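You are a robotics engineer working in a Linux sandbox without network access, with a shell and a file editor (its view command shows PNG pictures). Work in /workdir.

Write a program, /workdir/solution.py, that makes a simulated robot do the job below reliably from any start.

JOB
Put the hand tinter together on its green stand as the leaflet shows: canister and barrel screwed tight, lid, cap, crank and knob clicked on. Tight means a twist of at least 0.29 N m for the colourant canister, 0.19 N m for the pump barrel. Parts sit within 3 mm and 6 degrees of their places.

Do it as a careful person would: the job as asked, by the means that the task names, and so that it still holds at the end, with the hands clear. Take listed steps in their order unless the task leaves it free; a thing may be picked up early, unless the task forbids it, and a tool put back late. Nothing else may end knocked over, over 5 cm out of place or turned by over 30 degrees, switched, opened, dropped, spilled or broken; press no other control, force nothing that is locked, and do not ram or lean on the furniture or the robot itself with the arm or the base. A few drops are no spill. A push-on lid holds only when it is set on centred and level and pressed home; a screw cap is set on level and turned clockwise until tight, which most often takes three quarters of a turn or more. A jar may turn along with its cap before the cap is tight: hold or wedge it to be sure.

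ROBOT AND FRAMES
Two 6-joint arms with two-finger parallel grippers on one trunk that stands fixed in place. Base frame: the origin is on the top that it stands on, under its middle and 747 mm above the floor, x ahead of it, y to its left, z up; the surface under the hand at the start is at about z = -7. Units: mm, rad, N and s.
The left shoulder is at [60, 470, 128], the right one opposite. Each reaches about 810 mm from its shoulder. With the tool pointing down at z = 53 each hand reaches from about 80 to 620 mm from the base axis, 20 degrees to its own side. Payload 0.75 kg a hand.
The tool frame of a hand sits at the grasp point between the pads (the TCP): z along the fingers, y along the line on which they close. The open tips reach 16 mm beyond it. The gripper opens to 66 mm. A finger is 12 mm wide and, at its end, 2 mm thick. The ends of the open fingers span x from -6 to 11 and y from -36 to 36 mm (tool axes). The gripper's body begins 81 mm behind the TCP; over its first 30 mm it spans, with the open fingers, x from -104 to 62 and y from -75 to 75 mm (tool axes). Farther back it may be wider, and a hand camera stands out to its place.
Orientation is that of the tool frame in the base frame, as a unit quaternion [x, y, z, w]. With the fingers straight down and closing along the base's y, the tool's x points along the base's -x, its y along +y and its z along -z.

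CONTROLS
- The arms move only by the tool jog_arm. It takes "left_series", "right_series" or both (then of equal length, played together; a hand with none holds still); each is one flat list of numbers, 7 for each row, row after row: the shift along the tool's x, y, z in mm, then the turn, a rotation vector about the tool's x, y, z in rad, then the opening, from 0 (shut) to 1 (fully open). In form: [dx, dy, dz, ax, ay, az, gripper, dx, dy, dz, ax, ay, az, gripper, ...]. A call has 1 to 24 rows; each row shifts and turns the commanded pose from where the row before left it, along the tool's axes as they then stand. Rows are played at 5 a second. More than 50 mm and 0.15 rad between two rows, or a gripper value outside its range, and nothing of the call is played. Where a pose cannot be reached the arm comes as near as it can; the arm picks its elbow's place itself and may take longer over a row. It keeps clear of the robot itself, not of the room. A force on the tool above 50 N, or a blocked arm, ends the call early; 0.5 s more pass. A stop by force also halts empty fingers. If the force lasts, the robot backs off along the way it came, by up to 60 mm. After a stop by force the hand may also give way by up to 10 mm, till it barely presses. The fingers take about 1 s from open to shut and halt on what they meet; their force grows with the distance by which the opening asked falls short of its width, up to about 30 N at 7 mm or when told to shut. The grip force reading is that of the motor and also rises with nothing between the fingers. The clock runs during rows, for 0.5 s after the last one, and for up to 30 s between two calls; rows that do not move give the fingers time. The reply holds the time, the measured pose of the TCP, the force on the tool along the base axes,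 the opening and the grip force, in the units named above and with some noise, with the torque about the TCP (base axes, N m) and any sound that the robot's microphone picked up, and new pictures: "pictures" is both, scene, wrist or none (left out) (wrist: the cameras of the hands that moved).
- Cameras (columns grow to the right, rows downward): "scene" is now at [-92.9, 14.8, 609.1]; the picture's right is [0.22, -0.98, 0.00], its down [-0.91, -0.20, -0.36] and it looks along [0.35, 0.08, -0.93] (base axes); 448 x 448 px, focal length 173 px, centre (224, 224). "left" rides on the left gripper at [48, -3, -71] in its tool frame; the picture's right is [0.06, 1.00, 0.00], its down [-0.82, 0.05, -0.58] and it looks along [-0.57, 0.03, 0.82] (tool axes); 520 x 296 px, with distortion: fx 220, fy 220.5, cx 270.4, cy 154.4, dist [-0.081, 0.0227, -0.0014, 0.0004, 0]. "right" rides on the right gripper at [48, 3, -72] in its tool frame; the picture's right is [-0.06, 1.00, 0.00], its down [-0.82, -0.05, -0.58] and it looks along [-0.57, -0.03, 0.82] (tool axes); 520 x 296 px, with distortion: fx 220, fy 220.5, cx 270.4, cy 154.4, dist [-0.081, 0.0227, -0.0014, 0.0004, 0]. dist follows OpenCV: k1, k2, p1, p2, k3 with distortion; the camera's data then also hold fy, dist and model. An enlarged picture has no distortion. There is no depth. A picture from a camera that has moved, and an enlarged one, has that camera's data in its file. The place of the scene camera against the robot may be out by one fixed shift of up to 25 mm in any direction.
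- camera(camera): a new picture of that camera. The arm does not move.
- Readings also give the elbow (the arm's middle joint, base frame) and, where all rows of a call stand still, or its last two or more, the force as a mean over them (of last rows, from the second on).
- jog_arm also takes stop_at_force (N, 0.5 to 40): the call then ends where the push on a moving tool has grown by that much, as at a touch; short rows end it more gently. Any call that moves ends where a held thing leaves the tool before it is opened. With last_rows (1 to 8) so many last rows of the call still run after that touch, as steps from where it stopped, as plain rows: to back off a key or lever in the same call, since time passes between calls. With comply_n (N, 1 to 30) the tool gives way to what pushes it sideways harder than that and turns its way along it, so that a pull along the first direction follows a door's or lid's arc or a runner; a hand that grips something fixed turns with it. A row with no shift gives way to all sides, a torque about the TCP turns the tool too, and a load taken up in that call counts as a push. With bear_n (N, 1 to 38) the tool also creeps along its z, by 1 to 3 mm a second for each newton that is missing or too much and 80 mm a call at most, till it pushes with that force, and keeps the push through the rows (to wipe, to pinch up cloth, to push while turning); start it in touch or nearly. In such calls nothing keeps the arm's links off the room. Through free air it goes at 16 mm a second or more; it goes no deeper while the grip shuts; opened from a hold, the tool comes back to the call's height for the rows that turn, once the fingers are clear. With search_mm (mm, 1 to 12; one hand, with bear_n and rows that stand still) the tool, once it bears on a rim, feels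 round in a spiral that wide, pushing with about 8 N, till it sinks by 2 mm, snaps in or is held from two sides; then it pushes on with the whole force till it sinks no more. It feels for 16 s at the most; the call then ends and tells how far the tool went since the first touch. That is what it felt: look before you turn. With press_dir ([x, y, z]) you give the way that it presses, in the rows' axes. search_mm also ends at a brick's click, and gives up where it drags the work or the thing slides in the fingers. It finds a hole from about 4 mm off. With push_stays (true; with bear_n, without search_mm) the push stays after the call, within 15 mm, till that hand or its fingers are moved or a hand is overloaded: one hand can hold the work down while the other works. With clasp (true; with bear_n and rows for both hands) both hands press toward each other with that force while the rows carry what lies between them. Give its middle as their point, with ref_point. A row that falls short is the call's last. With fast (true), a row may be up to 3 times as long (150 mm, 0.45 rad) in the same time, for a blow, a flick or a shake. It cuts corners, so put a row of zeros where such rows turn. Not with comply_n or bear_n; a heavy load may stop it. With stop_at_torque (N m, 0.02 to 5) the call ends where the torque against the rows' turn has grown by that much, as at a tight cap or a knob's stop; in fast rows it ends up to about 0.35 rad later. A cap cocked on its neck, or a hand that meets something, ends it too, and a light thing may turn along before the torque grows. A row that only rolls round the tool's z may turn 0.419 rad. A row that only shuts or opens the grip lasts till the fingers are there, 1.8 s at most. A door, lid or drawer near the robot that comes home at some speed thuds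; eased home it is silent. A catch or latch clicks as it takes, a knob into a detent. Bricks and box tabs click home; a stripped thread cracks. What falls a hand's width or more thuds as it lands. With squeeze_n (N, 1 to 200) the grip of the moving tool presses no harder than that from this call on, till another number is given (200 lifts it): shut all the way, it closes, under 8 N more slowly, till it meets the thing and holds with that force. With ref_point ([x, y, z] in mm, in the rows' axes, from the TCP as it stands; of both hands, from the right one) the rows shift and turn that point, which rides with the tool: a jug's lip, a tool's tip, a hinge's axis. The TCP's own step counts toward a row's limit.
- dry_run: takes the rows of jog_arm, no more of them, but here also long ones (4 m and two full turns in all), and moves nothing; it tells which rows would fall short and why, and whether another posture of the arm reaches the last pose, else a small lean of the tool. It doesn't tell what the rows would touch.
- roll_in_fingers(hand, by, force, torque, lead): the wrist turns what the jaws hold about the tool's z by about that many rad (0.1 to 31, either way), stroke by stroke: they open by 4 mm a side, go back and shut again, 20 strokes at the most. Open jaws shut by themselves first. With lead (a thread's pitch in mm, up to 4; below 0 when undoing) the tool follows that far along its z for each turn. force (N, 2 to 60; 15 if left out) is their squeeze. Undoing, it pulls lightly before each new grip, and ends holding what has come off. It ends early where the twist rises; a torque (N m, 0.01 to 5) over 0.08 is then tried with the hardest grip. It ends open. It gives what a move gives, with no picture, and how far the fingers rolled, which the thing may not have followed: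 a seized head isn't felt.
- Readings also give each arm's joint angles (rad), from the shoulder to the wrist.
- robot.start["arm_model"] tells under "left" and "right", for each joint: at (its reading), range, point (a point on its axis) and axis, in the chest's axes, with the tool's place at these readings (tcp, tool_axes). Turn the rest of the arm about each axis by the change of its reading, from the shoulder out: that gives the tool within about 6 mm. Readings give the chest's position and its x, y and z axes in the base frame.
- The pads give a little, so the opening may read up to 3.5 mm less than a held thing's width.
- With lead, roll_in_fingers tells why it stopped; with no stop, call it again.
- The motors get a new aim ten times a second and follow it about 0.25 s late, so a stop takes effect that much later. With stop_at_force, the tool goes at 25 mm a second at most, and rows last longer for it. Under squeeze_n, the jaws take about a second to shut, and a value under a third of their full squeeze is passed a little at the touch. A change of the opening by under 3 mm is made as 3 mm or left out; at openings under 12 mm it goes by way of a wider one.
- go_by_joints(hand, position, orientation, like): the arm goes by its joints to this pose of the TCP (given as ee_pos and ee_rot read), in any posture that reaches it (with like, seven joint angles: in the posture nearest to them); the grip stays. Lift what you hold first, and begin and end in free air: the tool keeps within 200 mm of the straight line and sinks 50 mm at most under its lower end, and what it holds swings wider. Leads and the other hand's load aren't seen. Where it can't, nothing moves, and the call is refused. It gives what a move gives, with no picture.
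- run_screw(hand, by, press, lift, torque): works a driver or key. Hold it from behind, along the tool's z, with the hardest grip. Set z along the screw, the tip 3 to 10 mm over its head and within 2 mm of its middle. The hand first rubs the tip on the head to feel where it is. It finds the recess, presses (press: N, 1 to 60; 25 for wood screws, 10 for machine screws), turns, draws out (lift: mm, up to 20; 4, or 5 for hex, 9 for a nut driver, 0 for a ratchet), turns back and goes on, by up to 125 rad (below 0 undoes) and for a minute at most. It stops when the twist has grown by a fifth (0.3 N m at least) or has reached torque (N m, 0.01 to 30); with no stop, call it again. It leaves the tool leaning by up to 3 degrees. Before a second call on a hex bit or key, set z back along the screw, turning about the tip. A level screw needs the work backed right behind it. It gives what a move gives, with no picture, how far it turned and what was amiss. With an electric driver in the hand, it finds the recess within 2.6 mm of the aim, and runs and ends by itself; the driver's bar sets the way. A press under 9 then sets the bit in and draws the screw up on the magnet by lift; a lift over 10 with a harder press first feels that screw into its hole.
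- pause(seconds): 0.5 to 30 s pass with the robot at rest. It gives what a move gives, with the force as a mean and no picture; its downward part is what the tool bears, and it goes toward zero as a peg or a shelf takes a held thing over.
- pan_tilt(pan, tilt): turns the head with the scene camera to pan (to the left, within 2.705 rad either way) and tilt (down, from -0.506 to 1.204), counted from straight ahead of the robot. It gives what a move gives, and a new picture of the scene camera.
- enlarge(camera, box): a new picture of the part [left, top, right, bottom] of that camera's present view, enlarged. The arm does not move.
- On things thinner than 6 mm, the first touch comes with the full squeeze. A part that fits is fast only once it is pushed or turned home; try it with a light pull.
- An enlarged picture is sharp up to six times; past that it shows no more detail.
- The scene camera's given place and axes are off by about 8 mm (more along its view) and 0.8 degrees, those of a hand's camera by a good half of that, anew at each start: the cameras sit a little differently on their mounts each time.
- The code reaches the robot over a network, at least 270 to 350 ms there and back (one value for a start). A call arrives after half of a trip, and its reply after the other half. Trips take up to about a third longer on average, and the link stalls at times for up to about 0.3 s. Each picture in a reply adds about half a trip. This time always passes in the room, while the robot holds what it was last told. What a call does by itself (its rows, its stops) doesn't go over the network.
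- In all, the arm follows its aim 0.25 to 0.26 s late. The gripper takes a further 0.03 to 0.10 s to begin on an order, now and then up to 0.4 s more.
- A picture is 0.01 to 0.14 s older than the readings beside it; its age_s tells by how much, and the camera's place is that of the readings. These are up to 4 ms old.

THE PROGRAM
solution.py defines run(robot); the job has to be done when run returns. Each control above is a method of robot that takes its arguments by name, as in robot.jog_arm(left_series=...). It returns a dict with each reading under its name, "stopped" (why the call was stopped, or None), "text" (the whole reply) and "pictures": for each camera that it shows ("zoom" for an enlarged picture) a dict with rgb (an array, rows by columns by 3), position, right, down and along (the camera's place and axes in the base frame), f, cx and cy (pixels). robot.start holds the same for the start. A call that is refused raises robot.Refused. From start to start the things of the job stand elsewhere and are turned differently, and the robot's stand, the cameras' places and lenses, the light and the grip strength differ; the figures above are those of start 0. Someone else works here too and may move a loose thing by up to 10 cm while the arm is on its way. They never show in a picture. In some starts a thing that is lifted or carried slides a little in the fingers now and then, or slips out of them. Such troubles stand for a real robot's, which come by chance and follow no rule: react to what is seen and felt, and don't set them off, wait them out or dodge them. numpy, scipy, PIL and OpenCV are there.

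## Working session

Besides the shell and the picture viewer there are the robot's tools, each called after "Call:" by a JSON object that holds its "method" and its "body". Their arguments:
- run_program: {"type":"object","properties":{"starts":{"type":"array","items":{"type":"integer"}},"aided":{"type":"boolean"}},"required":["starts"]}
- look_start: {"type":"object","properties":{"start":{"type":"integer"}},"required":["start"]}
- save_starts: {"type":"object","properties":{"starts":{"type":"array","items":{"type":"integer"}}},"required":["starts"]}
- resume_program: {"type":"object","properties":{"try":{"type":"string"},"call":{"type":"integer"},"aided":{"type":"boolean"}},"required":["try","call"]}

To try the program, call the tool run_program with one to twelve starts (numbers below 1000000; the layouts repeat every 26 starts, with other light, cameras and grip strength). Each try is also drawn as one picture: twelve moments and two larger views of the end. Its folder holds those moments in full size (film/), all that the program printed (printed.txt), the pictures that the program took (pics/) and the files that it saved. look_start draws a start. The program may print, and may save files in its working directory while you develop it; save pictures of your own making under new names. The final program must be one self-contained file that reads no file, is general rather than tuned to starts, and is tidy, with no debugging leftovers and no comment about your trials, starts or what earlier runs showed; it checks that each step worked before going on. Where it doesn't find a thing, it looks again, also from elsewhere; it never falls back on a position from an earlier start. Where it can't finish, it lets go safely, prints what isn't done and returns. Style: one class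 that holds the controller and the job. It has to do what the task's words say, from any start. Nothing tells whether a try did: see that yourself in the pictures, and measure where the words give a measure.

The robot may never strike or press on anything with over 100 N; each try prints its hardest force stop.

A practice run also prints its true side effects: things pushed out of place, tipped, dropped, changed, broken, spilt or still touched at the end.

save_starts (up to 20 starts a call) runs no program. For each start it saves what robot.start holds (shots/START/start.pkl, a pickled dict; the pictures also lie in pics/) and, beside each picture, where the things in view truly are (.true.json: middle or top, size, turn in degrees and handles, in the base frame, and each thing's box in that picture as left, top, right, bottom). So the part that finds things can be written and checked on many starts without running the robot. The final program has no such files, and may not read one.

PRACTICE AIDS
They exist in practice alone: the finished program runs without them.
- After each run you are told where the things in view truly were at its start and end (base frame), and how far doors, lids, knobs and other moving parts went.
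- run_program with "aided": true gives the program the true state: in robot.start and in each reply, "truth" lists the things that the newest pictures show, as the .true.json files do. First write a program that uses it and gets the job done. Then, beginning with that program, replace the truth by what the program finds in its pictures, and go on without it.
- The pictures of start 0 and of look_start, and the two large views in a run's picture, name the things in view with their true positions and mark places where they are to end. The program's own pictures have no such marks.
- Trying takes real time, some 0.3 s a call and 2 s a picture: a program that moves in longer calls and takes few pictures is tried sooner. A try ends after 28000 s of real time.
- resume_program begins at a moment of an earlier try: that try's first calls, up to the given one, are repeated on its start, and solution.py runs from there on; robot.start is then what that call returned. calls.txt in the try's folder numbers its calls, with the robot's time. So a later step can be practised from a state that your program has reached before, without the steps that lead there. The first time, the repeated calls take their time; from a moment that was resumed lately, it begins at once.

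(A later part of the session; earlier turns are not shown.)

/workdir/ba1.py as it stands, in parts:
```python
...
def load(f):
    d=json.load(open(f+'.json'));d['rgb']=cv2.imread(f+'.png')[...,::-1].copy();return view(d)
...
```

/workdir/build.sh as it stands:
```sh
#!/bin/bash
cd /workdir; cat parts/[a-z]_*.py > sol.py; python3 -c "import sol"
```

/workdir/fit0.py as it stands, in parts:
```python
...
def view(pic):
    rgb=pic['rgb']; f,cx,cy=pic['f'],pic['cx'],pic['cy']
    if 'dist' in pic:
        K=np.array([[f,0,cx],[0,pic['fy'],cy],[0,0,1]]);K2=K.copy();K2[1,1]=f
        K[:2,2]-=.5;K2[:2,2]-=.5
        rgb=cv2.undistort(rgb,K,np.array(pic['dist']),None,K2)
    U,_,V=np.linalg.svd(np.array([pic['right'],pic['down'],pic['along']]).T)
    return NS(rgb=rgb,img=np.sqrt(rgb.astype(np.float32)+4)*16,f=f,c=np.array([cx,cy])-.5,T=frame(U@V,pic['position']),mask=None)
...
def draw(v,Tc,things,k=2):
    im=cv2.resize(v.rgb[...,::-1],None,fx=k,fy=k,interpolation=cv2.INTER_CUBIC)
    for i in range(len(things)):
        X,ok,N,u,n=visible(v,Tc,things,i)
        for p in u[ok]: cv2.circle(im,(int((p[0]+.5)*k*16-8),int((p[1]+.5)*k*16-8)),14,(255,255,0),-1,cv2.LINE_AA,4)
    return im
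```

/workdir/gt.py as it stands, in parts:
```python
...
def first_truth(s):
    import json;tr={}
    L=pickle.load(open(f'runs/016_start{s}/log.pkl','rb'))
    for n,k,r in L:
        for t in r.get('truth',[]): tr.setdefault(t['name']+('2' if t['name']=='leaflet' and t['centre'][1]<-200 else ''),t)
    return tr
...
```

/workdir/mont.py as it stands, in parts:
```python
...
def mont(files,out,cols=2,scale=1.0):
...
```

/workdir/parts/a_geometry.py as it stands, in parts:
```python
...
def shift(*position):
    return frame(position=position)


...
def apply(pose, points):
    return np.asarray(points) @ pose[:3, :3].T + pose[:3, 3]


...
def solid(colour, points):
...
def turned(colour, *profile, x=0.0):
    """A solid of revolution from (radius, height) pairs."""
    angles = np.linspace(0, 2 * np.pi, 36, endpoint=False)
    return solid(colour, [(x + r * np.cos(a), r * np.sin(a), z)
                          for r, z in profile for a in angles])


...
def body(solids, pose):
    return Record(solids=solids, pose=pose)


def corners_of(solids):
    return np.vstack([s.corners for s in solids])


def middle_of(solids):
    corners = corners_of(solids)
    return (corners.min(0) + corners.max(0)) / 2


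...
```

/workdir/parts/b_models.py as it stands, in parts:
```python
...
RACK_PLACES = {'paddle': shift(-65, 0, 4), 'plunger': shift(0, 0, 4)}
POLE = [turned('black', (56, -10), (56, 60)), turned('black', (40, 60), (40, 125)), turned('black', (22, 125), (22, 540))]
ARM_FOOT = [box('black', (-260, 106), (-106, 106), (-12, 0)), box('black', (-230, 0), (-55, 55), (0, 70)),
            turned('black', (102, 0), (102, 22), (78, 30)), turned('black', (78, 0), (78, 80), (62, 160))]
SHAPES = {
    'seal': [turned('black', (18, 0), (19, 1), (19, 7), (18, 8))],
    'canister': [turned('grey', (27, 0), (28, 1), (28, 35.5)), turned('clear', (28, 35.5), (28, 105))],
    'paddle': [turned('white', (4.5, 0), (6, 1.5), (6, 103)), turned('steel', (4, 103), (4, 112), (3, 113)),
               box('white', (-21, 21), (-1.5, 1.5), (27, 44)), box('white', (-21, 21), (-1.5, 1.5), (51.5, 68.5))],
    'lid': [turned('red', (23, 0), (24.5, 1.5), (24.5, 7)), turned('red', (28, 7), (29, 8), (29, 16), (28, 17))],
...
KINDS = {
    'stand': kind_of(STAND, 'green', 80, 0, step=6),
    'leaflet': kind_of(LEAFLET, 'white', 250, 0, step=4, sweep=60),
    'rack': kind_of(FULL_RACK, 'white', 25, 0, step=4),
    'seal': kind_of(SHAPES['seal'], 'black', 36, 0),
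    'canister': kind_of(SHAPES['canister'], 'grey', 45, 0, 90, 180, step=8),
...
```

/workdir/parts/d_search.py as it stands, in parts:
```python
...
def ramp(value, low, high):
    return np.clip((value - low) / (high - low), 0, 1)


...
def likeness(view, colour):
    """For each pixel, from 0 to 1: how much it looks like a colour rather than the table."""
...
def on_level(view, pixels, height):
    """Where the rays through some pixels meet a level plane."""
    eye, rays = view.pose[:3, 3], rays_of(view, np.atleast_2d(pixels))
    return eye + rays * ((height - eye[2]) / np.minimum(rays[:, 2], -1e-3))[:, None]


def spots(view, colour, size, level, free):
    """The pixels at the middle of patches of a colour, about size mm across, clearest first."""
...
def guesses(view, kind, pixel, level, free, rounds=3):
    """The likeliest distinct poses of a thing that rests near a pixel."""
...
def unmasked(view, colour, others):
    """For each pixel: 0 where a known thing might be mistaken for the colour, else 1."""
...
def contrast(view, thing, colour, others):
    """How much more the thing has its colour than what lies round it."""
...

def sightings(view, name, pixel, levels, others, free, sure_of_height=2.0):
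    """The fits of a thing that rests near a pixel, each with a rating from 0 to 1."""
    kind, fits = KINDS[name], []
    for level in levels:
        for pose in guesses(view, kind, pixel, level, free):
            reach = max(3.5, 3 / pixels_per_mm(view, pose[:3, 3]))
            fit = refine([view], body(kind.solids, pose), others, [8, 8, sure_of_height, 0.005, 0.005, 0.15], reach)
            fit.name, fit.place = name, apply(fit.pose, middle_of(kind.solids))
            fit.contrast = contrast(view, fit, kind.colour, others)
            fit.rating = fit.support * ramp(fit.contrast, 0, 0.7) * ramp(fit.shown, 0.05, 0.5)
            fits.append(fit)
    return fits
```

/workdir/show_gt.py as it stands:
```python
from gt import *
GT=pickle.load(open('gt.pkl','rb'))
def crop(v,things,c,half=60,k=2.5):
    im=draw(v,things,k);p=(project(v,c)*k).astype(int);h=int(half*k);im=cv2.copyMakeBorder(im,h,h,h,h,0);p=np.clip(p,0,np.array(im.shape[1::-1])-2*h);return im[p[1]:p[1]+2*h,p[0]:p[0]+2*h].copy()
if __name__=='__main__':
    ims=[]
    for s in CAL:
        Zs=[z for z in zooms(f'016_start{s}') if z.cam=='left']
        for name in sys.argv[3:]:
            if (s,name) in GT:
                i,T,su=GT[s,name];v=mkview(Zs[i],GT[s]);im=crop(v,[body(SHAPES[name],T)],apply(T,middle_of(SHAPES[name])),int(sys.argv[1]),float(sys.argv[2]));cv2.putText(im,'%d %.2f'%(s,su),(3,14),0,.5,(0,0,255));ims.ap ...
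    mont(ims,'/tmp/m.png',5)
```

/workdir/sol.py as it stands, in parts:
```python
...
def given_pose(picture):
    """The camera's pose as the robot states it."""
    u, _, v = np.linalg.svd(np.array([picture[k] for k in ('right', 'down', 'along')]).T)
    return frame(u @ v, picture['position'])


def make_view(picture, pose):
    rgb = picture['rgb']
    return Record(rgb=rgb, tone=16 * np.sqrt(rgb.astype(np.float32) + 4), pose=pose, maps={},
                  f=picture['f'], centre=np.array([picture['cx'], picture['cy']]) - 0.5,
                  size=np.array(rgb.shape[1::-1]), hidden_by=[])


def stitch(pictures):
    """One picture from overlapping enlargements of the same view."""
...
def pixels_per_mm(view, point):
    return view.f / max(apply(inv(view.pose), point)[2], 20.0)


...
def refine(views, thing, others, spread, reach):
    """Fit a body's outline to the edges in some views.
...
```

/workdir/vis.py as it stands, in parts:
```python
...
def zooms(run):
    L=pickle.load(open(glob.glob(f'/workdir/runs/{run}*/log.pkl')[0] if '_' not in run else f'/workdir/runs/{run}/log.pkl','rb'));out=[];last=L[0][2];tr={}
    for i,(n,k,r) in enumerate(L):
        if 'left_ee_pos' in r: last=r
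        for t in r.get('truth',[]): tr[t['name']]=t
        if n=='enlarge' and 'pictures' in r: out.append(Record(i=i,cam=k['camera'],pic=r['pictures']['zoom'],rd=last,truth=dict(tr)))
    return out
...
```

View /tmp/m.png

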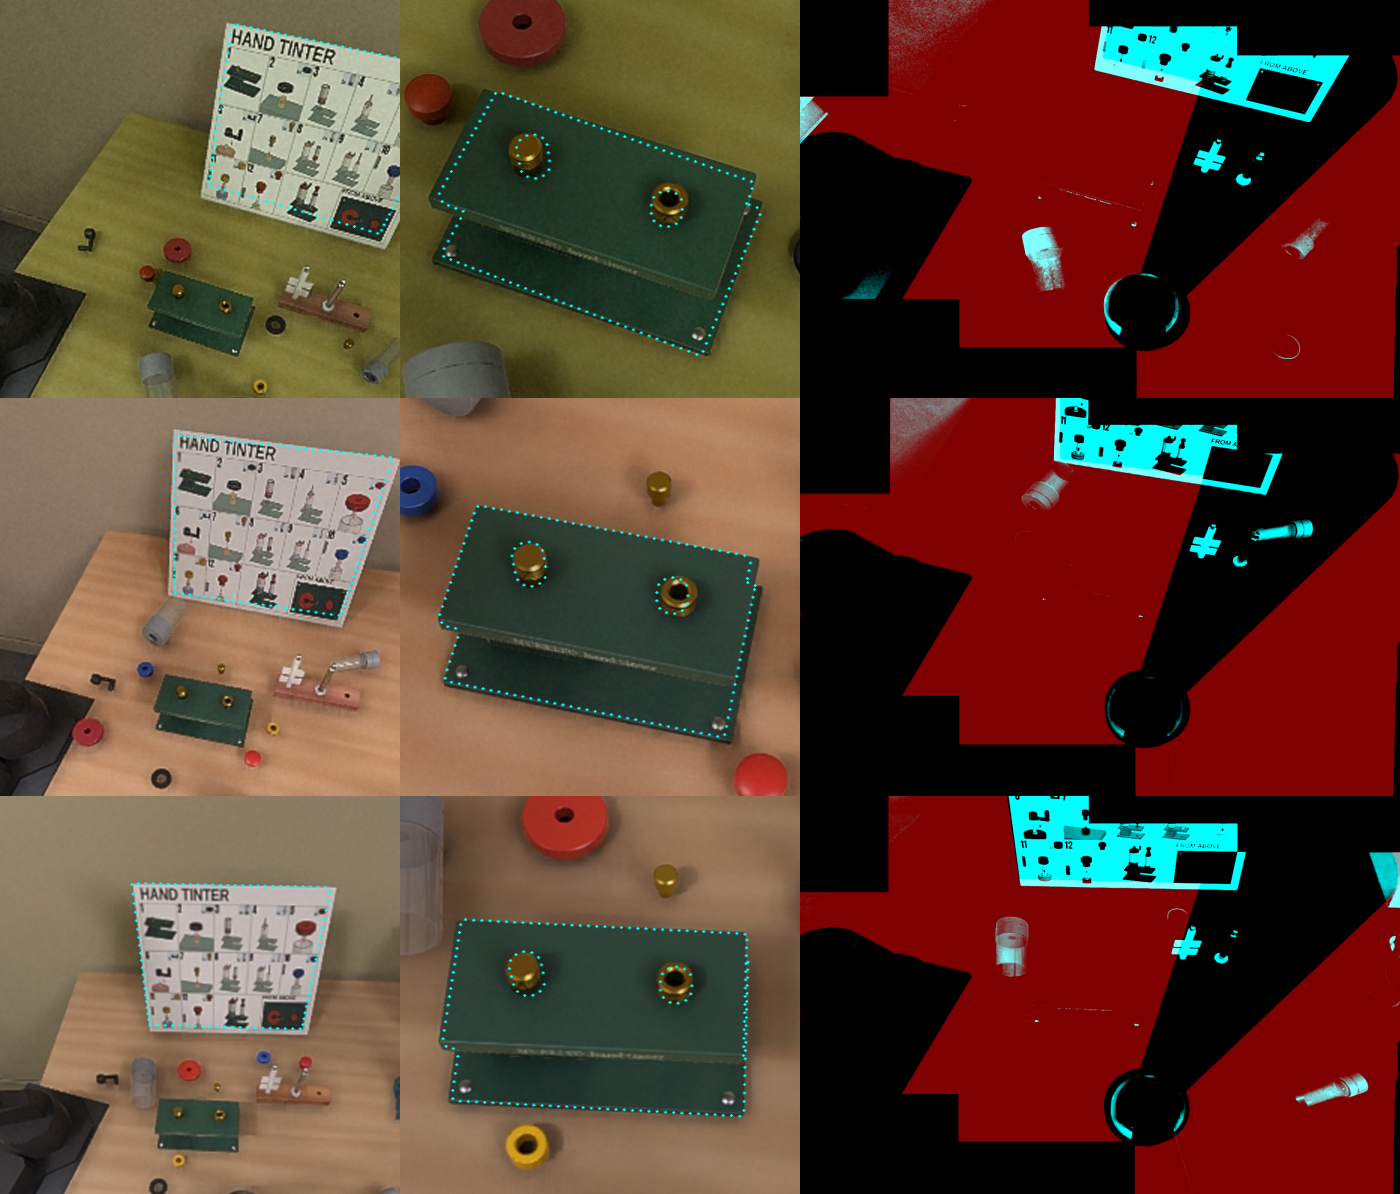

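```bash
cd /workdir && rm /tmp/m.png; python3 - <<'E'
p='parts/b_models.py';s=open(p).read()
s=s.replace("turned('black', (40, 60), (40, 125)), turned('black', (22, 125), (22, 540))]",
"""turned('black', (40, 60), (40, 125)),
        solid('black', corners_of([turned('black', (22, 100), (22, 110)), turned('black', (22, 490), (22, 500), x=-110)]))]""")
open(p,'w').write(s)
p='parts/d_search.py';s=open(p).read()
a=s.index('def sightings');s=s[:a]+'''def rated(view, name, fit, others):
    """The fit, with its name, its middle and a rating from 0 to 1."""
    fit.name, fit.place = name, apply(fit.pose, middle_of(fit.solids))
    fit.contrast = contrast(view, fit, KINDS[name].colour, others)
    fit.rating = fit.support * ramp(fit.contrast, 0, 0.7) * ramp(fit.shown, 0.05, 0.5)
    return fit


def sighting(view, name, pixel, levels, others, free, height_doubt):
    """The best fit of a thing that rests near a pixel on one of some levels, or None."""
    kind, fits = KINDS[name], []
    for level in levels:
        for pose in guesses(view, kind, pixel, level, free):
            reach = max(3.5, 0.1 * kind.patch, 3 / pixels_per_mm(view, pose[:3, 3]))
            spread = [8 + height_doubt, 8 + height_doubt, height_doubt, 0.01, 0.01, 0.15]
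            fits.append(rated(view, name, refine([view], body(kind.solids, pose), others, spread, reach), others))
    return max(fits, key=lambda fit: fit.rating, default=None)


def sightings(view, name, table, others, height_doubt, most=5):
    """The fits of a thing at the clearest patches of its colour, best first."""
    kind = KINDS[name]
    free = unmasked(view, kind.colour, others)
    fits = [sighting(view, name, pixel, [table], others, free, height_doubt)
            for pixel in spots(view, kind.colour, kind.patch, table, free)[:most]]
    return sorted(filter(None, fits), key=lambda fit: -fit.rating)


def patches(view, colour, least):
    """The outlines of the patches of a colour that cover at least so many pixels."""
    mask = cv2.morphologyEx(np.uint8(likeness(view, colour) > 0.5), cv2.MORPH_CLOSE, np.ones((5, 5)))
    rings = cv2.findContours(mask, cv2.RETR_EXTERNAL, cv2.CHAIN_APPROX_SIMPLE)[0]
    return [ring for ring in rings if cv2.contourArea(ring) > least]


def leaflets(view, table, others):
    """The leaflets in a wide view. Their print is painted over, so that only their rims count."""
    rgb = cv2.fillPoly(view.rgb.copy(), patches(view, 'white', 400), (255, 255, 255))
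    blank = make_view(dict(rgb=rgb, f=view.f, cx=view.centre[0] + 0.5, cy=view.centre[1] + 0.5), view.pose)
    found = []
    for fit in sightings(blank, 'leaflet', table, others, 8, most=8):
        if fit.rating > 0.3 and all(norm(fit.place - other.place) > 300 for other in found):
            found.append(fit)
    return found


def heaps(view, table):
    """Bodies that enclose the heaps of cloth in a wide view."""
    rims = [on_level(view, cv2.convexHull(ring)[:, 0], table) for ring in patches(view, 'teal', 300)]
    rims = [rim for rim in rims if np.ptp(rim, axis=0).max() < 600]
    nearer = [rim + (view.pose[:3, 3] - rim) * 40 / (view.pose[2, 3] - table) for rim in rims]
    return [body([solid('teal', np.vstack([rim, top, (top + top.mean(0)) / 2 + 75 * Z]))], np.eye(4))
            for rim, top in zip(rims, nearer)]

'''
open(p,'w').write(s)
E
./build.sh; cat > det0.py <<'E'
from show_gt import *
FIX=[body(POLE,np.eye(4))]+[body(ARM_FOOT,shift(60,y,0)) for y in(470,-470)]
def scene(s):
    L=pickle.load(open(f'runs/016_start{s}/log.pkl','rb'));wide=[r for n,k,r in L if n=='pan_tilt'][0]['pictures']['scene']
    p=stitch([z.pic for z in zooms(f'016_start{s}')[:6]]);w,v=make_view(wide,given_pose(wide)),make_view(p,given_pose(p))
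    st=sightings(v,'stand',-5,FIX,25,2)[0];d=shift(0,0,-5-st.pose[2,3]);w.pose=d@w.pose;v.pose=d@v.pose;st.pose=d@st.pose
    return w,v,st
def fmt(f,c): return '%.2f(%.2f %.2f %.2f)d%.0f'%(f.rating,f.support,f.contrast,f.shown,norm((f.place-c)[:2]))
if __name__=='__main__':
    ims=[]
    for s in range(1,13):
        t=time.time();w,v,st=scene(s);tr=first_truth(s);l=leaflets(w,-5,FIX);h=heaps(w,-5)
        print(s,fmt(st,0),'leaf',[fmt(f,min([tr[k]['centre'] for k in tr if 'leaflet' in k],key=lambda c:norm(f.place-c))) for f in l],len(h),
        'rack',[fmt(f,tr['pump plunger']['centre']) for f in sightings(v,'rack',-5,FIX+l+h+[st],6,3)],'%.0fs'%(time.time()-t))
        ims.append(draw(w,FIX+l+h+[st],1)[20:380])
    mont(ims[:9],'/tmp/m.png',3)
E
python3 det0.py
```

```text
1 0.91(0.91 0.92 1.00)d236 leaf ['0.83(0.83 0.94 1.00)d9'] 1 rack ['0.59(0.59 0.93 1.00)d8', '0.14(0.14 0.84 0.96)d357', '0.08(0.14 0.41 0.57)d663'] 4s
2 0.92(0.92 0.88 1.00)d241 leaf ['0.77(0.77 0.88 1.00)d3'] 1 rack ['0.62(0.62 0.90 1.00)d6', '0.62(0.62 0.90 1.00)d6', '0.62(0.62 0.90 1.00)d6'] 4s
3 0.91(0.91 0.86 1.00)d254 leaf ['0.74(0.74 0.85 1.00)d11', '0.36(0.42 0.68 0.46)d865'] 1 rack ['0.66(0.66 0.90 1.00)d14', '0.65(0.65 0.89 1.00)d14', '0.14(0.18 0.55 0.57)d375'] 5s
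4 0.90(0.90 0.90 1.00)d218 leaf ['0.76(0.76 0.96 1.00)d5', '0.49(0.50 0.86 0.50)d705'] 1 rack ['0.62(0.62 0.95 1.00)d3', '0.13(0.14 0.65 0.73)d331', '0.12(0.18 0.48 1.00)d362'] 4s
5 0.92(0.92 0.92 1.00)d221 leaf ['0.84(0.84 0.95 1.00)d17', '0.43(0.43 0.84 0.62)d867'] 1 rack ['0.68(0.68 0.90 1.00)d18', '0.68(0.68 0.90 1.00)d18', '0.07(0.15 0.31 1.00)d466'] 4s
6 0.88(0.88 0.90 1.00)d373 leaf ['0.73(0.73 0.94 1.00)d722', '0.56(0.68 0.84 0.42)d19', '0.34(0.36 0.66 0.50)d1581'] 1 rack ['0.63(0.63 0.86 1.00)d8', '0.63(0.63 0.86 1.00)d8', '0.62(0.62 0.86 1.00)d8'] 5s
7 0.92(0.92 0.88 1.00)d357 leaf ['0.88(0.88 0.96 1.00)d805', '0.71(0.71 0.88 0.63)d28'] 1 rack ['0.67(0.67 0.93 1.00)d24', '0.67(0.67 0.93 1.00)d24', '0.09(0.10 0.61 1.00)d495'] 5s
8 0.91(0.91 0.82 1.00)d293 leaf ['0.74(0.74 0.94 1.00)d8'] 1 rack ['0.62(0.62 0.91 1.00)d11', '0.62(0.62 0.91 1.00)d11', '0.11(0.11 0.76 0.96)d500'] 5s
9 0.92(0.92 0.88 1.00)d304 leaf ['0.87(0.87 0.95 1.00)d676', '0.61(0.70 0.81 0.45)d5'] 1 rack ['0.68(0.68 0.92 1.00)d8', '0.17(0.20 0.60 1.00)d370', '0.16(0.16 0.71 1.00)d378'] 4s
10 0.93(0.93 0.89 1.00)d330 leaf ['0.89(0.89 0.90 0.92)d5'] 1 rack ['0.60(0.60 0.90 1.00)d13', '0.12(0.14 0.60 0.90)d355', '0.09(0.11 0.58 1.00)d378'] 5s
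11 0.92(0.92 0.91 1.00)d312 leaf ['0.93(0.93 0.96 1.00)d16'] 1 rack ['0.65(0.65 0.92 1.00)d12', '0.10(0.11 0.64 1.00)d266', '0.04(0.05 0.54 0.85)d719'] 5s
12 0.93(0.93 0.85 1.00)d372 leaf ['0.87(0.87 0.94 1.00)d23', '0.49(0.62 0.81 0.41)d17'] 1 rack ['0.71(0.71 0.85 1.00)d17', '0.70(0.70 0.86 1.00)d17', '0.00(0.09 0.01 0.62)d184'] 5s
```

View /tmp/m.png

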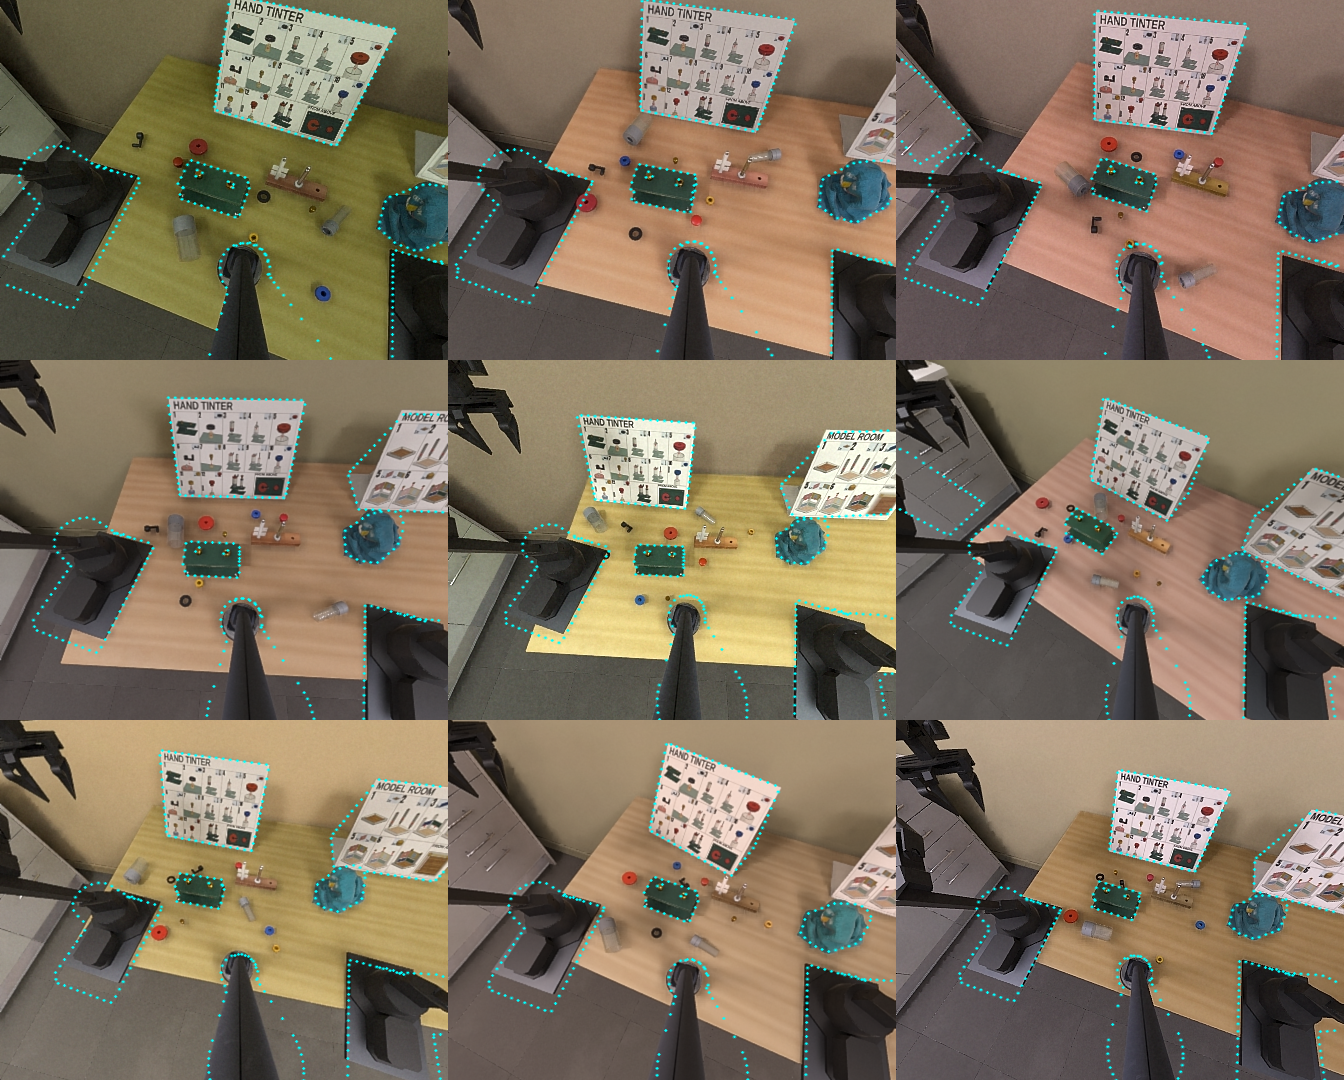

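```bash
cd /workdir && sed -i "s/(-260, 106), (-106, 106)/(-215, 106), (-106, 106)/; s/(-230, 0), (-55, 55)/(-200, 0), (-55, 55)/; s/turned('black', (22, 490), (22, 500), x=-110)/turned('black', (18, 490), (18, 500), x=-120)/" parts/b_models.py && sed -i "s/if fit.rating > 0.3 and all(/if fit.rating > 0.3 and abs(fit.place[1]) < 800 and all(/" parts/d_search.py && ./build.sh && cat > det1.py <<'E'
from det0 import *
from multiprocessing import Pool
def job(s):
    cv2.setNumThreads(1)
    t=time.time();w,v,st=scene(s);tr=first_truth(s);O=FIX+leaflets(w,-5,FIX)+heaps(w,-5)+[st];r=sightings(v,'rack',-5,O,6,3)[0];O.append(r)
    off=r.pose[:3,3]-tr['pump plunger']['centre'];out={}
    for n in SHAPES:
        if n in RACK_PLACES: continue
        c=np.array(tr[NAMES[n]]['centre'])+off if NAMES[n] in tr else np.full(3,9e3);F=sightings(v,n,-5,O,6,5)
        good=[f for f in F if norm((f.place-c)[:2])<20];bad=[f for f in F if norm((f.place-c)[:2])>=20]
        def what(f): return min(tr,key=lambda k:norm(f.place-off-tr[k]['centre'])).split()[-1]+'%.0f'%min(norm((f.place-off-tr[k]['centre'])[:2]) for k in tr)
        out[n]='%2d %-28s | %s'%(s,fmt(good[0],c) if good else '--' if c[0]<1e3 else 'hidden',fmt(bad[0],c)+what(bad[0]) if bad else '')
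    return out,time.time()-t
if __name__=='__main__':
    R=Pool(2).map(job,range(1,13));print([round(r[1]) for r in R])
    for n in R[0][0]:
        print(n)
        for a,b in zip(R[:6],R[6:]): print('  %-68s %s'%(a[0][n],b[0][n]))
E
OMP_NUM_THREADS=1 python3 det1.py
```

```text
[8, 9, 9, 8, 9, 9, 9, 9, 8, 10, 9, 9]
seal
   1 0.99(0.99 0.71 1.00)d3       | 0.13(0.28 0.33 1.00)d561crank130    7 0.99(0.99 0.76 1.00)d2       | 0.55(0.63 0.69 0.44)d427collar147
   2 1.00(1.00 0.75 1.00)d1       | 0.21(0.40 0.36 1.00)d246crank8      8 0.99(0.99 0.80 1.00)d3       | 0.20(0.41 0.66 0.29)d527collar317
   3 0.99(0.99 0.80 1.00)d5       | 0.18(0.36 0.35 1.00)d272crank2      9 1.00(1.00 0.83 1.00)d0       | 0.23(0.37 0.44 1.00)d108crank17
   4 0.97(0.97 0.75 1.00)d5       | 0.21(0.27 0.56 1.00)d311crank17    10 --                           | 0.11(0.25 0.29 1.00)d521crank119
   5 0.72(1.00 0.86 0.38)d1       | 0.19(0.42 0.32 1.00)d149crank9     11 1.00(1.00 0.84 1.00)d10      | 0.21(0.34 0.43 1.00)d210crank11
   6 0.96(0.96 0.79 1.00)d2       | 0.22(0.37 0.41 1.00)d328lid209     12 1.00(1.00 0.77 1.00)d2       | 0.29(0.42 0.48 1.00)d323crank11
canister
   1 0.46(0.46 0.90 1.00)d0       | 0.23(0.23 0.71 0.52)d486crank221    7 0.66(0.66 0.91 1.00)d6       | 0.32(0.32 0.84 1.00)d510lid209
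   2 0.65(0.65 0.90 1.00)d0       | 0.15(0.17 0.58 0.85)d430barrel47    8 0.48(0.48 0.80 1.00)d3       | 0.18(0.29 0.43 0.85)d440lid374
   3 0.63(0.63 0.80 1.00)d3       | 0.14(0.23 0.40 0.66)d329canister329  9 0.45(0.45 0.91 1.00)d2       | 0.29(0.33 0.61 0.96)d503lid371
   4 0.63(0.63 0.92 1.00)d10      | 0.12(0.14 0.58 1.00)d597barrel38   10 0.73(0.73 0.91 1.00)d0       | 0.29(0.38 0.66 0.41)d404crank287
   5 0.67(0.67 0.89 1.00)d2       | 0.32(0.54 0.42 0.49)d527valve85    11 0.53(0.53 0.91 1.00)d6       | 0.28(0.31 0.64 1.00)d351cap261
   6 0.71(0.71 0.86 0.92)d1       | 0.16(0.22 0.51 1.00)d521barrel210  12 0.72(0.72 0.73 1.00)d4       | 0.16(0.27 0.42 1.00)d517seal180
lid
   1 0.88(0.88 0.94 1.00)d2       |                                     7 0.80(0.80 0.96 1.00)d7       | 0.15(0.28 0.38 0.75)d430knob8
   2 0.82(0.82 0.95 1.00)d2       | 0.11(0.28 0.28 1.00)d326knob17      8 0.89(0.89 0.96 1.00)d2       | 0.15(0.33 0.32 1.00)d297knob14
   3 0.88(0.88 0.96 1.00)d3       | 0.07(0.15 0.33 0.86)d367knob11      9 0.77(0.77 0.96 1.00)d2       | 0.13(0.28 0.32 1.00)d384knob5
   4 0.89(0.89 0.95 1.00)d4       | 0.08(0.16 0.35 0.92)d280knob8      10 0.86(0.86 0.96 1.00)d1       | 0.12(0.28 0.31 1.00)d393knob16
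   5 0.86(0.86 0.96 1.00)d2       | 0.08(0.20 0.28 1.00)d193knob13     11 0.85(0.85 0.95 1.00)d7       | 0.14(0.29 0.33 1.00)d291knob19
   6 0.78(0.78 0.95 1.00)d4       | 0.12(0.27 0.32 1.00)d366knob14     12 0.74(0.74 0.94 1.00)d4       | 0.11(0.25 0.31 1.00)d468knob9
crank
   1 0.73(0.90 0.57 1.00)d11      | 0.26(0.38 0.47 1.00)d438seal6       7 0.76(0.76 0.80 1.00)d5       | 0.46(0.46 0.70 0.72)d240lid133
   2 0.83(0.83 0.83 1.00)d6       | 0.26(0.37 0.49 0.96)d183crank183    8 0.79(0.79 0.84 0.81)d4       | 0.28(0.49 0.76 0.31)d586collar308
   3 0.74(0.74 0.86 1.00)d6       | 0.31(0.40 0.54 1.00)d265seal6       9 0.88(0.88 0.86 0.62)d3       | 0.36(0.47 0.54 0.90)d106seal8
   4 0.74(0.74 0.82 1.00)d4       | 0.21(0.30 0.48 1.00)d308seal11     10 --                           | 0.24(0.35 0.48 1.00)d483seal7
   5 0.90(0.90 0.83 1.00)d4       | 0.24(0.55 0.81 0.25)d146seal7      11 0.74(0.74 0.85 1.00)d14      | 0.32(0.39 0.57 1.00)d222seal6
   6 0.70(0.70 0.79 1.00)d5       | 0.43(0.45 0.66 0.71)d162seal15     12 0.79(0.79 0.76 1.00)d8       | 0.48(0.53 0.63 0.53)d673valve242
valve
   1 0.87(0.87 0.88 1.00)d1       | 0.59(0.59 0.75 0.83)d392knob21      7 0.92(0.92 0.81 1.00)d2       | 0.50(0.52 0.68 1.00)d360collar3
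   2 0.94(0.94 0.91 1.00)d3       | 0.53(0.61 0.61 1.00)d173collar2     8 0.87(0.87 0.88 1.00)d2       | 0.50(0.51 0.67 1.00)d119collar6
   3 0.83(0.83 0.86 1.00)d4       | 0.30(0.54 0.39 0.62)d84collar3      9 0.81(0.81 0.91 1.00)d4       | 0.38(0.41 0.65 1.00)d425collar1
   4 0.90(0.90 0.89 1.00)d2       | 0.33(0.44 0.52 1.00)d202collar4    10 0.94(0.94 0.87 1.00)d6       | 0.51(0.59 0.72 0.44)d157plunger75
   5 0.80(0.80 0.89 1.00)d3       | 0.48(0.56 0.61 1.00)d444collar4    11 0.88(0.88 0.91 1.00)d6       | 0.60(0.65 0.64 1.00)d131collar5
   6 0.85(0.85 0.85 1.00)d1       | 0.39(0.52 0.53 1.00)d87collar3     12 0.93(0.93 0.93 1.00)d1       | 0.33(0.45 0.51 1.00)d244collar1
barrel
   1 0.65(0.65 0.78 1.00)d1       | 0.27(0.27 0.90 0.81)d480leaflet177  7 0.79(0.79 0.88 1.00)d3       | 0.18(0.24 0.50 1.00)d517canister27
   2 0.80(0.80 0.87 0.92)d2       | 0.18(0.26 0.49 1.00)d425canister17  8 0.74(0.74 0.82 1.00)d1       | 0.30(0.35 0.60 0.83)d712lid374
   3 --                           | 0.36(0.55 0.45 0.63)d829canister399  9 0.71(0.71 0.95 0.94)d2       | 0.27(0.41 0.45 0.88)d854lid409
   4 0.67(0.67 0.87 1.00)d4       | 0.23(0.47 0.34 0.72)d337collar88   10 0.43(0.43 0.85 1.00)d3       | 0.34(0.43 0.56 0.62)d725crank276
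   5 0.84(0.84 0.86 1.00)d2       | 0.39(0.46 0.60 0.51)d464valve90    11 0.51(0.51 0.84 1.00)d1       | 0.31(0.34 0.63 0.81)d798lid264
   6 0.72(0.72 0.84 1.00)d0       | 0.27(0.33 0.72 0.43)d611lid258     12 0.50(0.50 0.78 0.97)d3       | 0.22(0.22 0.77 0.99)d360canister51
cap
   1 0.90(0.90 0.86 1.00)d2       |                                     7 0.92(0.92 0.87 1.00)d3       | 
   2 0.83(0.83 0.88 1.00)d0       |                                     8 0.88(0.88 0.87 1.00)d2       | 
   3 0.91(0.91 0.91 1.00)d2       |                                     9 0.86(0.86 0.91 1.00)d3       | 0.31(0.56 0.45 0.44)d123t-shirt108
   4 0.87(0.87 0.92 1.00)d2       | 0.28(0.47 0.41 0.60)d345t-shirt116 10 0.90(0.90 0.90 1.00)d1       | 
   5 0.86(0.86 0.87 1.00)d1       |                                    11 0.83(0.83 0.89 1.00)d8       | 
   6 0.68(0.68 0.91 1.00)d1       |                                    12 0.88(0.88 0.88 1.00)d1       | 
collar
   1 0.87(0.87 0.87 0.97)d4       | 0.56(0.56 0.73 0.68)d302knob24      7 0.85(0.85 0.90 1.00)d5       | 0.41(0.48 0.60 1.00)d353valve4
   2 0.90(0.90 0.88 1.00)d2       | 0.49(0.49 0.70 1.00)d172valve0      8 0.96(0.96 0.88 1.00)d1       | 0.45(0.51 0.62 1.00)d123valve1
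   3 0.92(0.92 0.70 0.63)d4       | 0.40(0.54 0.51 1.00)d88valve2       9 0.83(0.83 0.86 1.00)d1       | 0.61(0.61 0.77 1.00)d430valve4
   4 0.87(0.87 0.88 1.00)d2       | 0.40(0.53 0.53 1.00)d202valve4     10 0.87(0.87 0.90 0.72)d5       | 0.52(0.58 0.62 1.00)d70valve7
   5 0.84(0.84 0.83 1.00)d0       | 0.39(0.49 0.56 1.00)d444valve3     11 0.90(0.90 0.87 1.00)d11      | 0.43(0.43 0.76 1.00)d127valve5
   6 0.90(0.90 0.87 1.00)d0       | 0.32(0.39 0.58 1.00)d87valve2      12 0.90(0.90 0.84 1.00)d4       | 0.42(0.44 0.67 1.00)d243valve2
knob
   1 0.91(0.91 0.94 1.00)d6       | 0.21(0.40 0.37 1.00)d81lid11        7 0.88(0.88 0.90 0.77)d2       | 0.17(0.34 0.35 1.00)d425lid9
   2 0.90(0.90 0.92 1.00)d1       | 0.12(0.32 0.26 1.00)d323lid12       8 0.91(0.91 0.92 1.00)d2       | 0.26(0.39 0.46 1.00)d281lid14
   3 0.92(0.92 0.93 0.85)d2       | 0.26(0.41 0.44 1.00)d374lid10       9 0.90(0.90 0.94 1.00)d1       | 0.17(0.36 0.33 1.00)d379lid15
   4 0.96(0.96 0.94 0.85)d3       | 0.21(0.38 0.39 1.00)d301lid14      10 0.89(0.89 0.91 1.00)d1       | 0.25(0.43 0.41 1.00)d407lid12
   5 0.86(0.86 0.95 1.00)d1       | 0.24(0.41 0.41 1.00)d192lid11      11 0.93(0.93 0.95 1.00)d8       | 0.23(0.34 0.46 1.00)d295lid12
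   6 0.96(0.96 0.95 1.00)d2       | 0.27(0.44 0.44 1.00)d358lid11      12 0.92(0.92 0.94 1.00)d1       | 0.20(0.36 0.40 1.00)d455lid12
```

```bash
cd /workdir
python3 - <<'E'
import pickle,glob,numpy as np
for f in sorted(glob.glob('shots/*/start.pkl'),key=lambda f:int(f.split('/')[1]))[:16]:
    r=pickle.load(open(f,'rb'));print(f.split('/')[1],r['left_ee_pos'],r['left_ee_rot'],r['right_ee_pos'],r['right_ee_rot'])
L=pickle.load(open('runs/034_start0/log.pkl','rb'))
seen=set()
for n,k,r in L:
    if n not in seen: seen.add(n);print(n,list(r))
E
python3 - <<'E'
import pickle,glob,re,collections
c=collections.Counter()
for f in glob.glob('/workdir/runs/0[0-3]*_start0/log.pkl'):
    for n,k,r in pickle.load(open(f,'rb')):
        if r.get('stopped'): c['S '+re.sub(r'-?\d+\.?\d*','N',r['stopped'])]+=1
        if 'refused' in r: c['R '+re.sub(r'-?\d+\.?\d*','N',r['refused'])]+=1
        for l in r.get('text','').split('\n'):
            if not l.startswith(('left_','right_','time','chest','head','stopped')): c['T '+re.sub(r'-?\d+\.?\d*','N',l)[:150]]+=1
for k,v in sorted(c.items()): print(v,k[:260])
E
```

```text
0 [267.0, 323.9, 366.7] [0.0, 1.0, 0.006, -0.007] [393.8, -469.6, 201.4] [-0.003, 1.0, -0.001, -0.011]
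1 [309.4, 172.4, 287.5] [0.002, 1.0, 0.009, -0.007] [277.9, -73.1, 275.8] [-0.004, 1.0, -0.01, -0.006]
2 [299.4, 356.5, 318.7] [0.0, 1.0, 0.004, -0.009] [394.4, -470.0, 202.0] [0.003, 1.0, 0.0, -0.01]
3 [294.4, 196.7, 278.2] [0.003, 1.0, 0.008, -0.007] [347.6, -51.8, 241.8] [-0.004, 1.0, -0.01, -0.008]
4 [371.3, 387.6, 275.8] [0.0, 1.0, 0.003, -0.01] [284.7, -30.1, 240.4] [-0.006, 1.0, -0.011, -0.007]
5 [335.6, 250.0, 244.4] [0.001, 1.0, 0.007, -0.009] [285.3, -28.0, 241.8] [-0.005, 1.0, -0.011, -0.006]
6 [284.8, 348.8, 338.3] [0.001, 1.0, 0.003, -0.009] [394.3, -470.0, 201.8] [0.002, 1.0, -0.001, -0.009]
7 [267.3, 406.3, 356.4] [0.0, 1.0, 0.003, -0.009] [394.2, -469.1, 201.5] [-0.004, 1.0, -0.001, -0.011]
8 [342.9, 238.9, 239.4] [0.002, 1.0, 0.006, -0.009] [327.3, -128.1, 238.1] [-0.003, 1.0, -0.009, -0.008]
9 [284.0, 308.8, 346.6] [0.0, 1.0, 0.006, -0.007] [394.4, -469.3, 201.5] [0.0, 1.0, -0.001, -0.01]
10 [376.1, 264.7, 240.6] [0.002, 1.0, 0.007, -0.01] [348.0, -53.4, 238.8] [-0.004, 1.0, -0.01, -0.007]
11 [338.6, 401.5, 247.9] [0.0, 1.0, 0.003, -0.008] [286.7, -13.0, 244.2] [-0.005, 1.0, -0.011, -0.005]
12 [295.5, 297.6, 350.3] [0.0, 1.0, 0.006, -0.007] [394.2, -470.2, 201.5] [-0.001, 1.0, 0.0, -0.01]
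26 [322.0, 355.9, 309.1] [0.0, 1.0, 0.005, -0.01] [393.9, -469.4, 201.5] [-0.004, 1.0, -0.001, -0.011]
27 [307.7, 174.9, 242.2] [0.003, 1.0, 0.009, -0.008] [343.3, -75.0, 240.3] [-0.004, 1.0, -0.01, -0.008]
28 [286.1, 306.3, 311.9] [0.0, 1.0, 0.005, -0.008] [394.2, -470.3, 201.9] [0.003, 1.0, 0.0, -0.01]
start ['stopped', 'text', 'time', 'left_ee_pos', 'left_ee_rot', 'left_wrist_force', 'left_wrist_torque', 'left_width', 'left_gripper_force', 'left_joint angles', 'left_elbow', 'right_ee_pos', 'right_ee_rot', 'right_wrist_force', 'right_wrist_torque', 'right_width', 'right_gripper_force', 'right_joint angles', 'right_elbow', 'chest position', 'chest axes', 'head pan, tilt', '1.91 times; it has an f, cx and cy of its own', 'truth', 'pictures', 'arm_model']
jog_arm ['stopped', 'text', 'time', 'left_ee_pos', 'left_ee_rot', 'left_wrist_force', 'left_wrist_torque', 'left_width', 'left_gripper_force', 'left_joint angles', 'left_elbow', 'right_ee_pos', 'right_ee_rot', 'right_wrist_force', 'right_wrist_torque', 'right_width', 'right_gripper_force', 'right_joint angles', 'right_elbow', "left joints allow a turn about the tool's z of", 'chest position', 'chest axes', 'head pan, tilt', 'truth', 'pictures']
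go_by_joints ['stopped', 'text', 'time', 'left_ee_pos', 'left_ee_rot', 'left_wrist_force', 'left_wrist_torque', 'left_width', 'left_gripper_force', 'left_joint angles', 'left_elbow', 'right_ee_pos', 'right_ee_rot', 'right_wrist_force', 'right_wrist_torque', 'right_width', 'right_gripper_force', 'right_joint angles', 'right_elbow', 'chest position', 'chest axes', 'head pan, tilt', 'truth', 'pictures']
camera ['stopped', 'text', 'taken', 'truth', 'pictures']
enlarge ['stopped', 'text', '1.91 times; it has an f, cx and cy of its own', 'truth', 'pictures']
1 S stopped (left hand): the held thing left the tool; the commanded pose is now the measured one
1 S stopped in row N (left hand): it sank and bears again, or is held from two sides; the commanded pose is now the measured one
1 S stopped in row N (left hand): the arm was blocked (hand on the other arm); the commanded pose is now the measured one
2 S stopped in row N (left hand): the force on the tool passed its limit at N N (the readings are from after the stop) (hand on the other arm); the commanded pose is now the measured one
5 S stopped in row N (left hand): the force on the tool passed its limit at N N (the readings are from after the stop); the commanded pose is now the measured one
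3 S stopped in row N (left hand): the held thing left the tool; the commanded pose is now the measured one
1 S stopped in row N (left hand): the torque grew by the amount asked; the commanded pose is now the measured one
4 S the twist at the wrist rose to the torque asked for
142 T N times; it has an f, cx and cy of its own
11 T fingers rolled: N
3 T heard: snap
4 T heard: thud
1 T heard: thud, thud
1 T left hand out of reach, approached as far as the arm can: row N (row N: joint N at its end (N is at the shoulder); short by N mm and N rad)
1 T left hand would fall short: row N (row N: joint N at its end (N is at the shoulder); short by N mm and N rad; no clear posture reaches the last pose f
794 T left joints allow a turn about the tool's z of: [N, N]
1 T stops so far: N
146 T stops so far: N, the hardest at N N
11 T strokes: N
187 T taken
1 T the left tool went since the first touch: [N, N, N]
```

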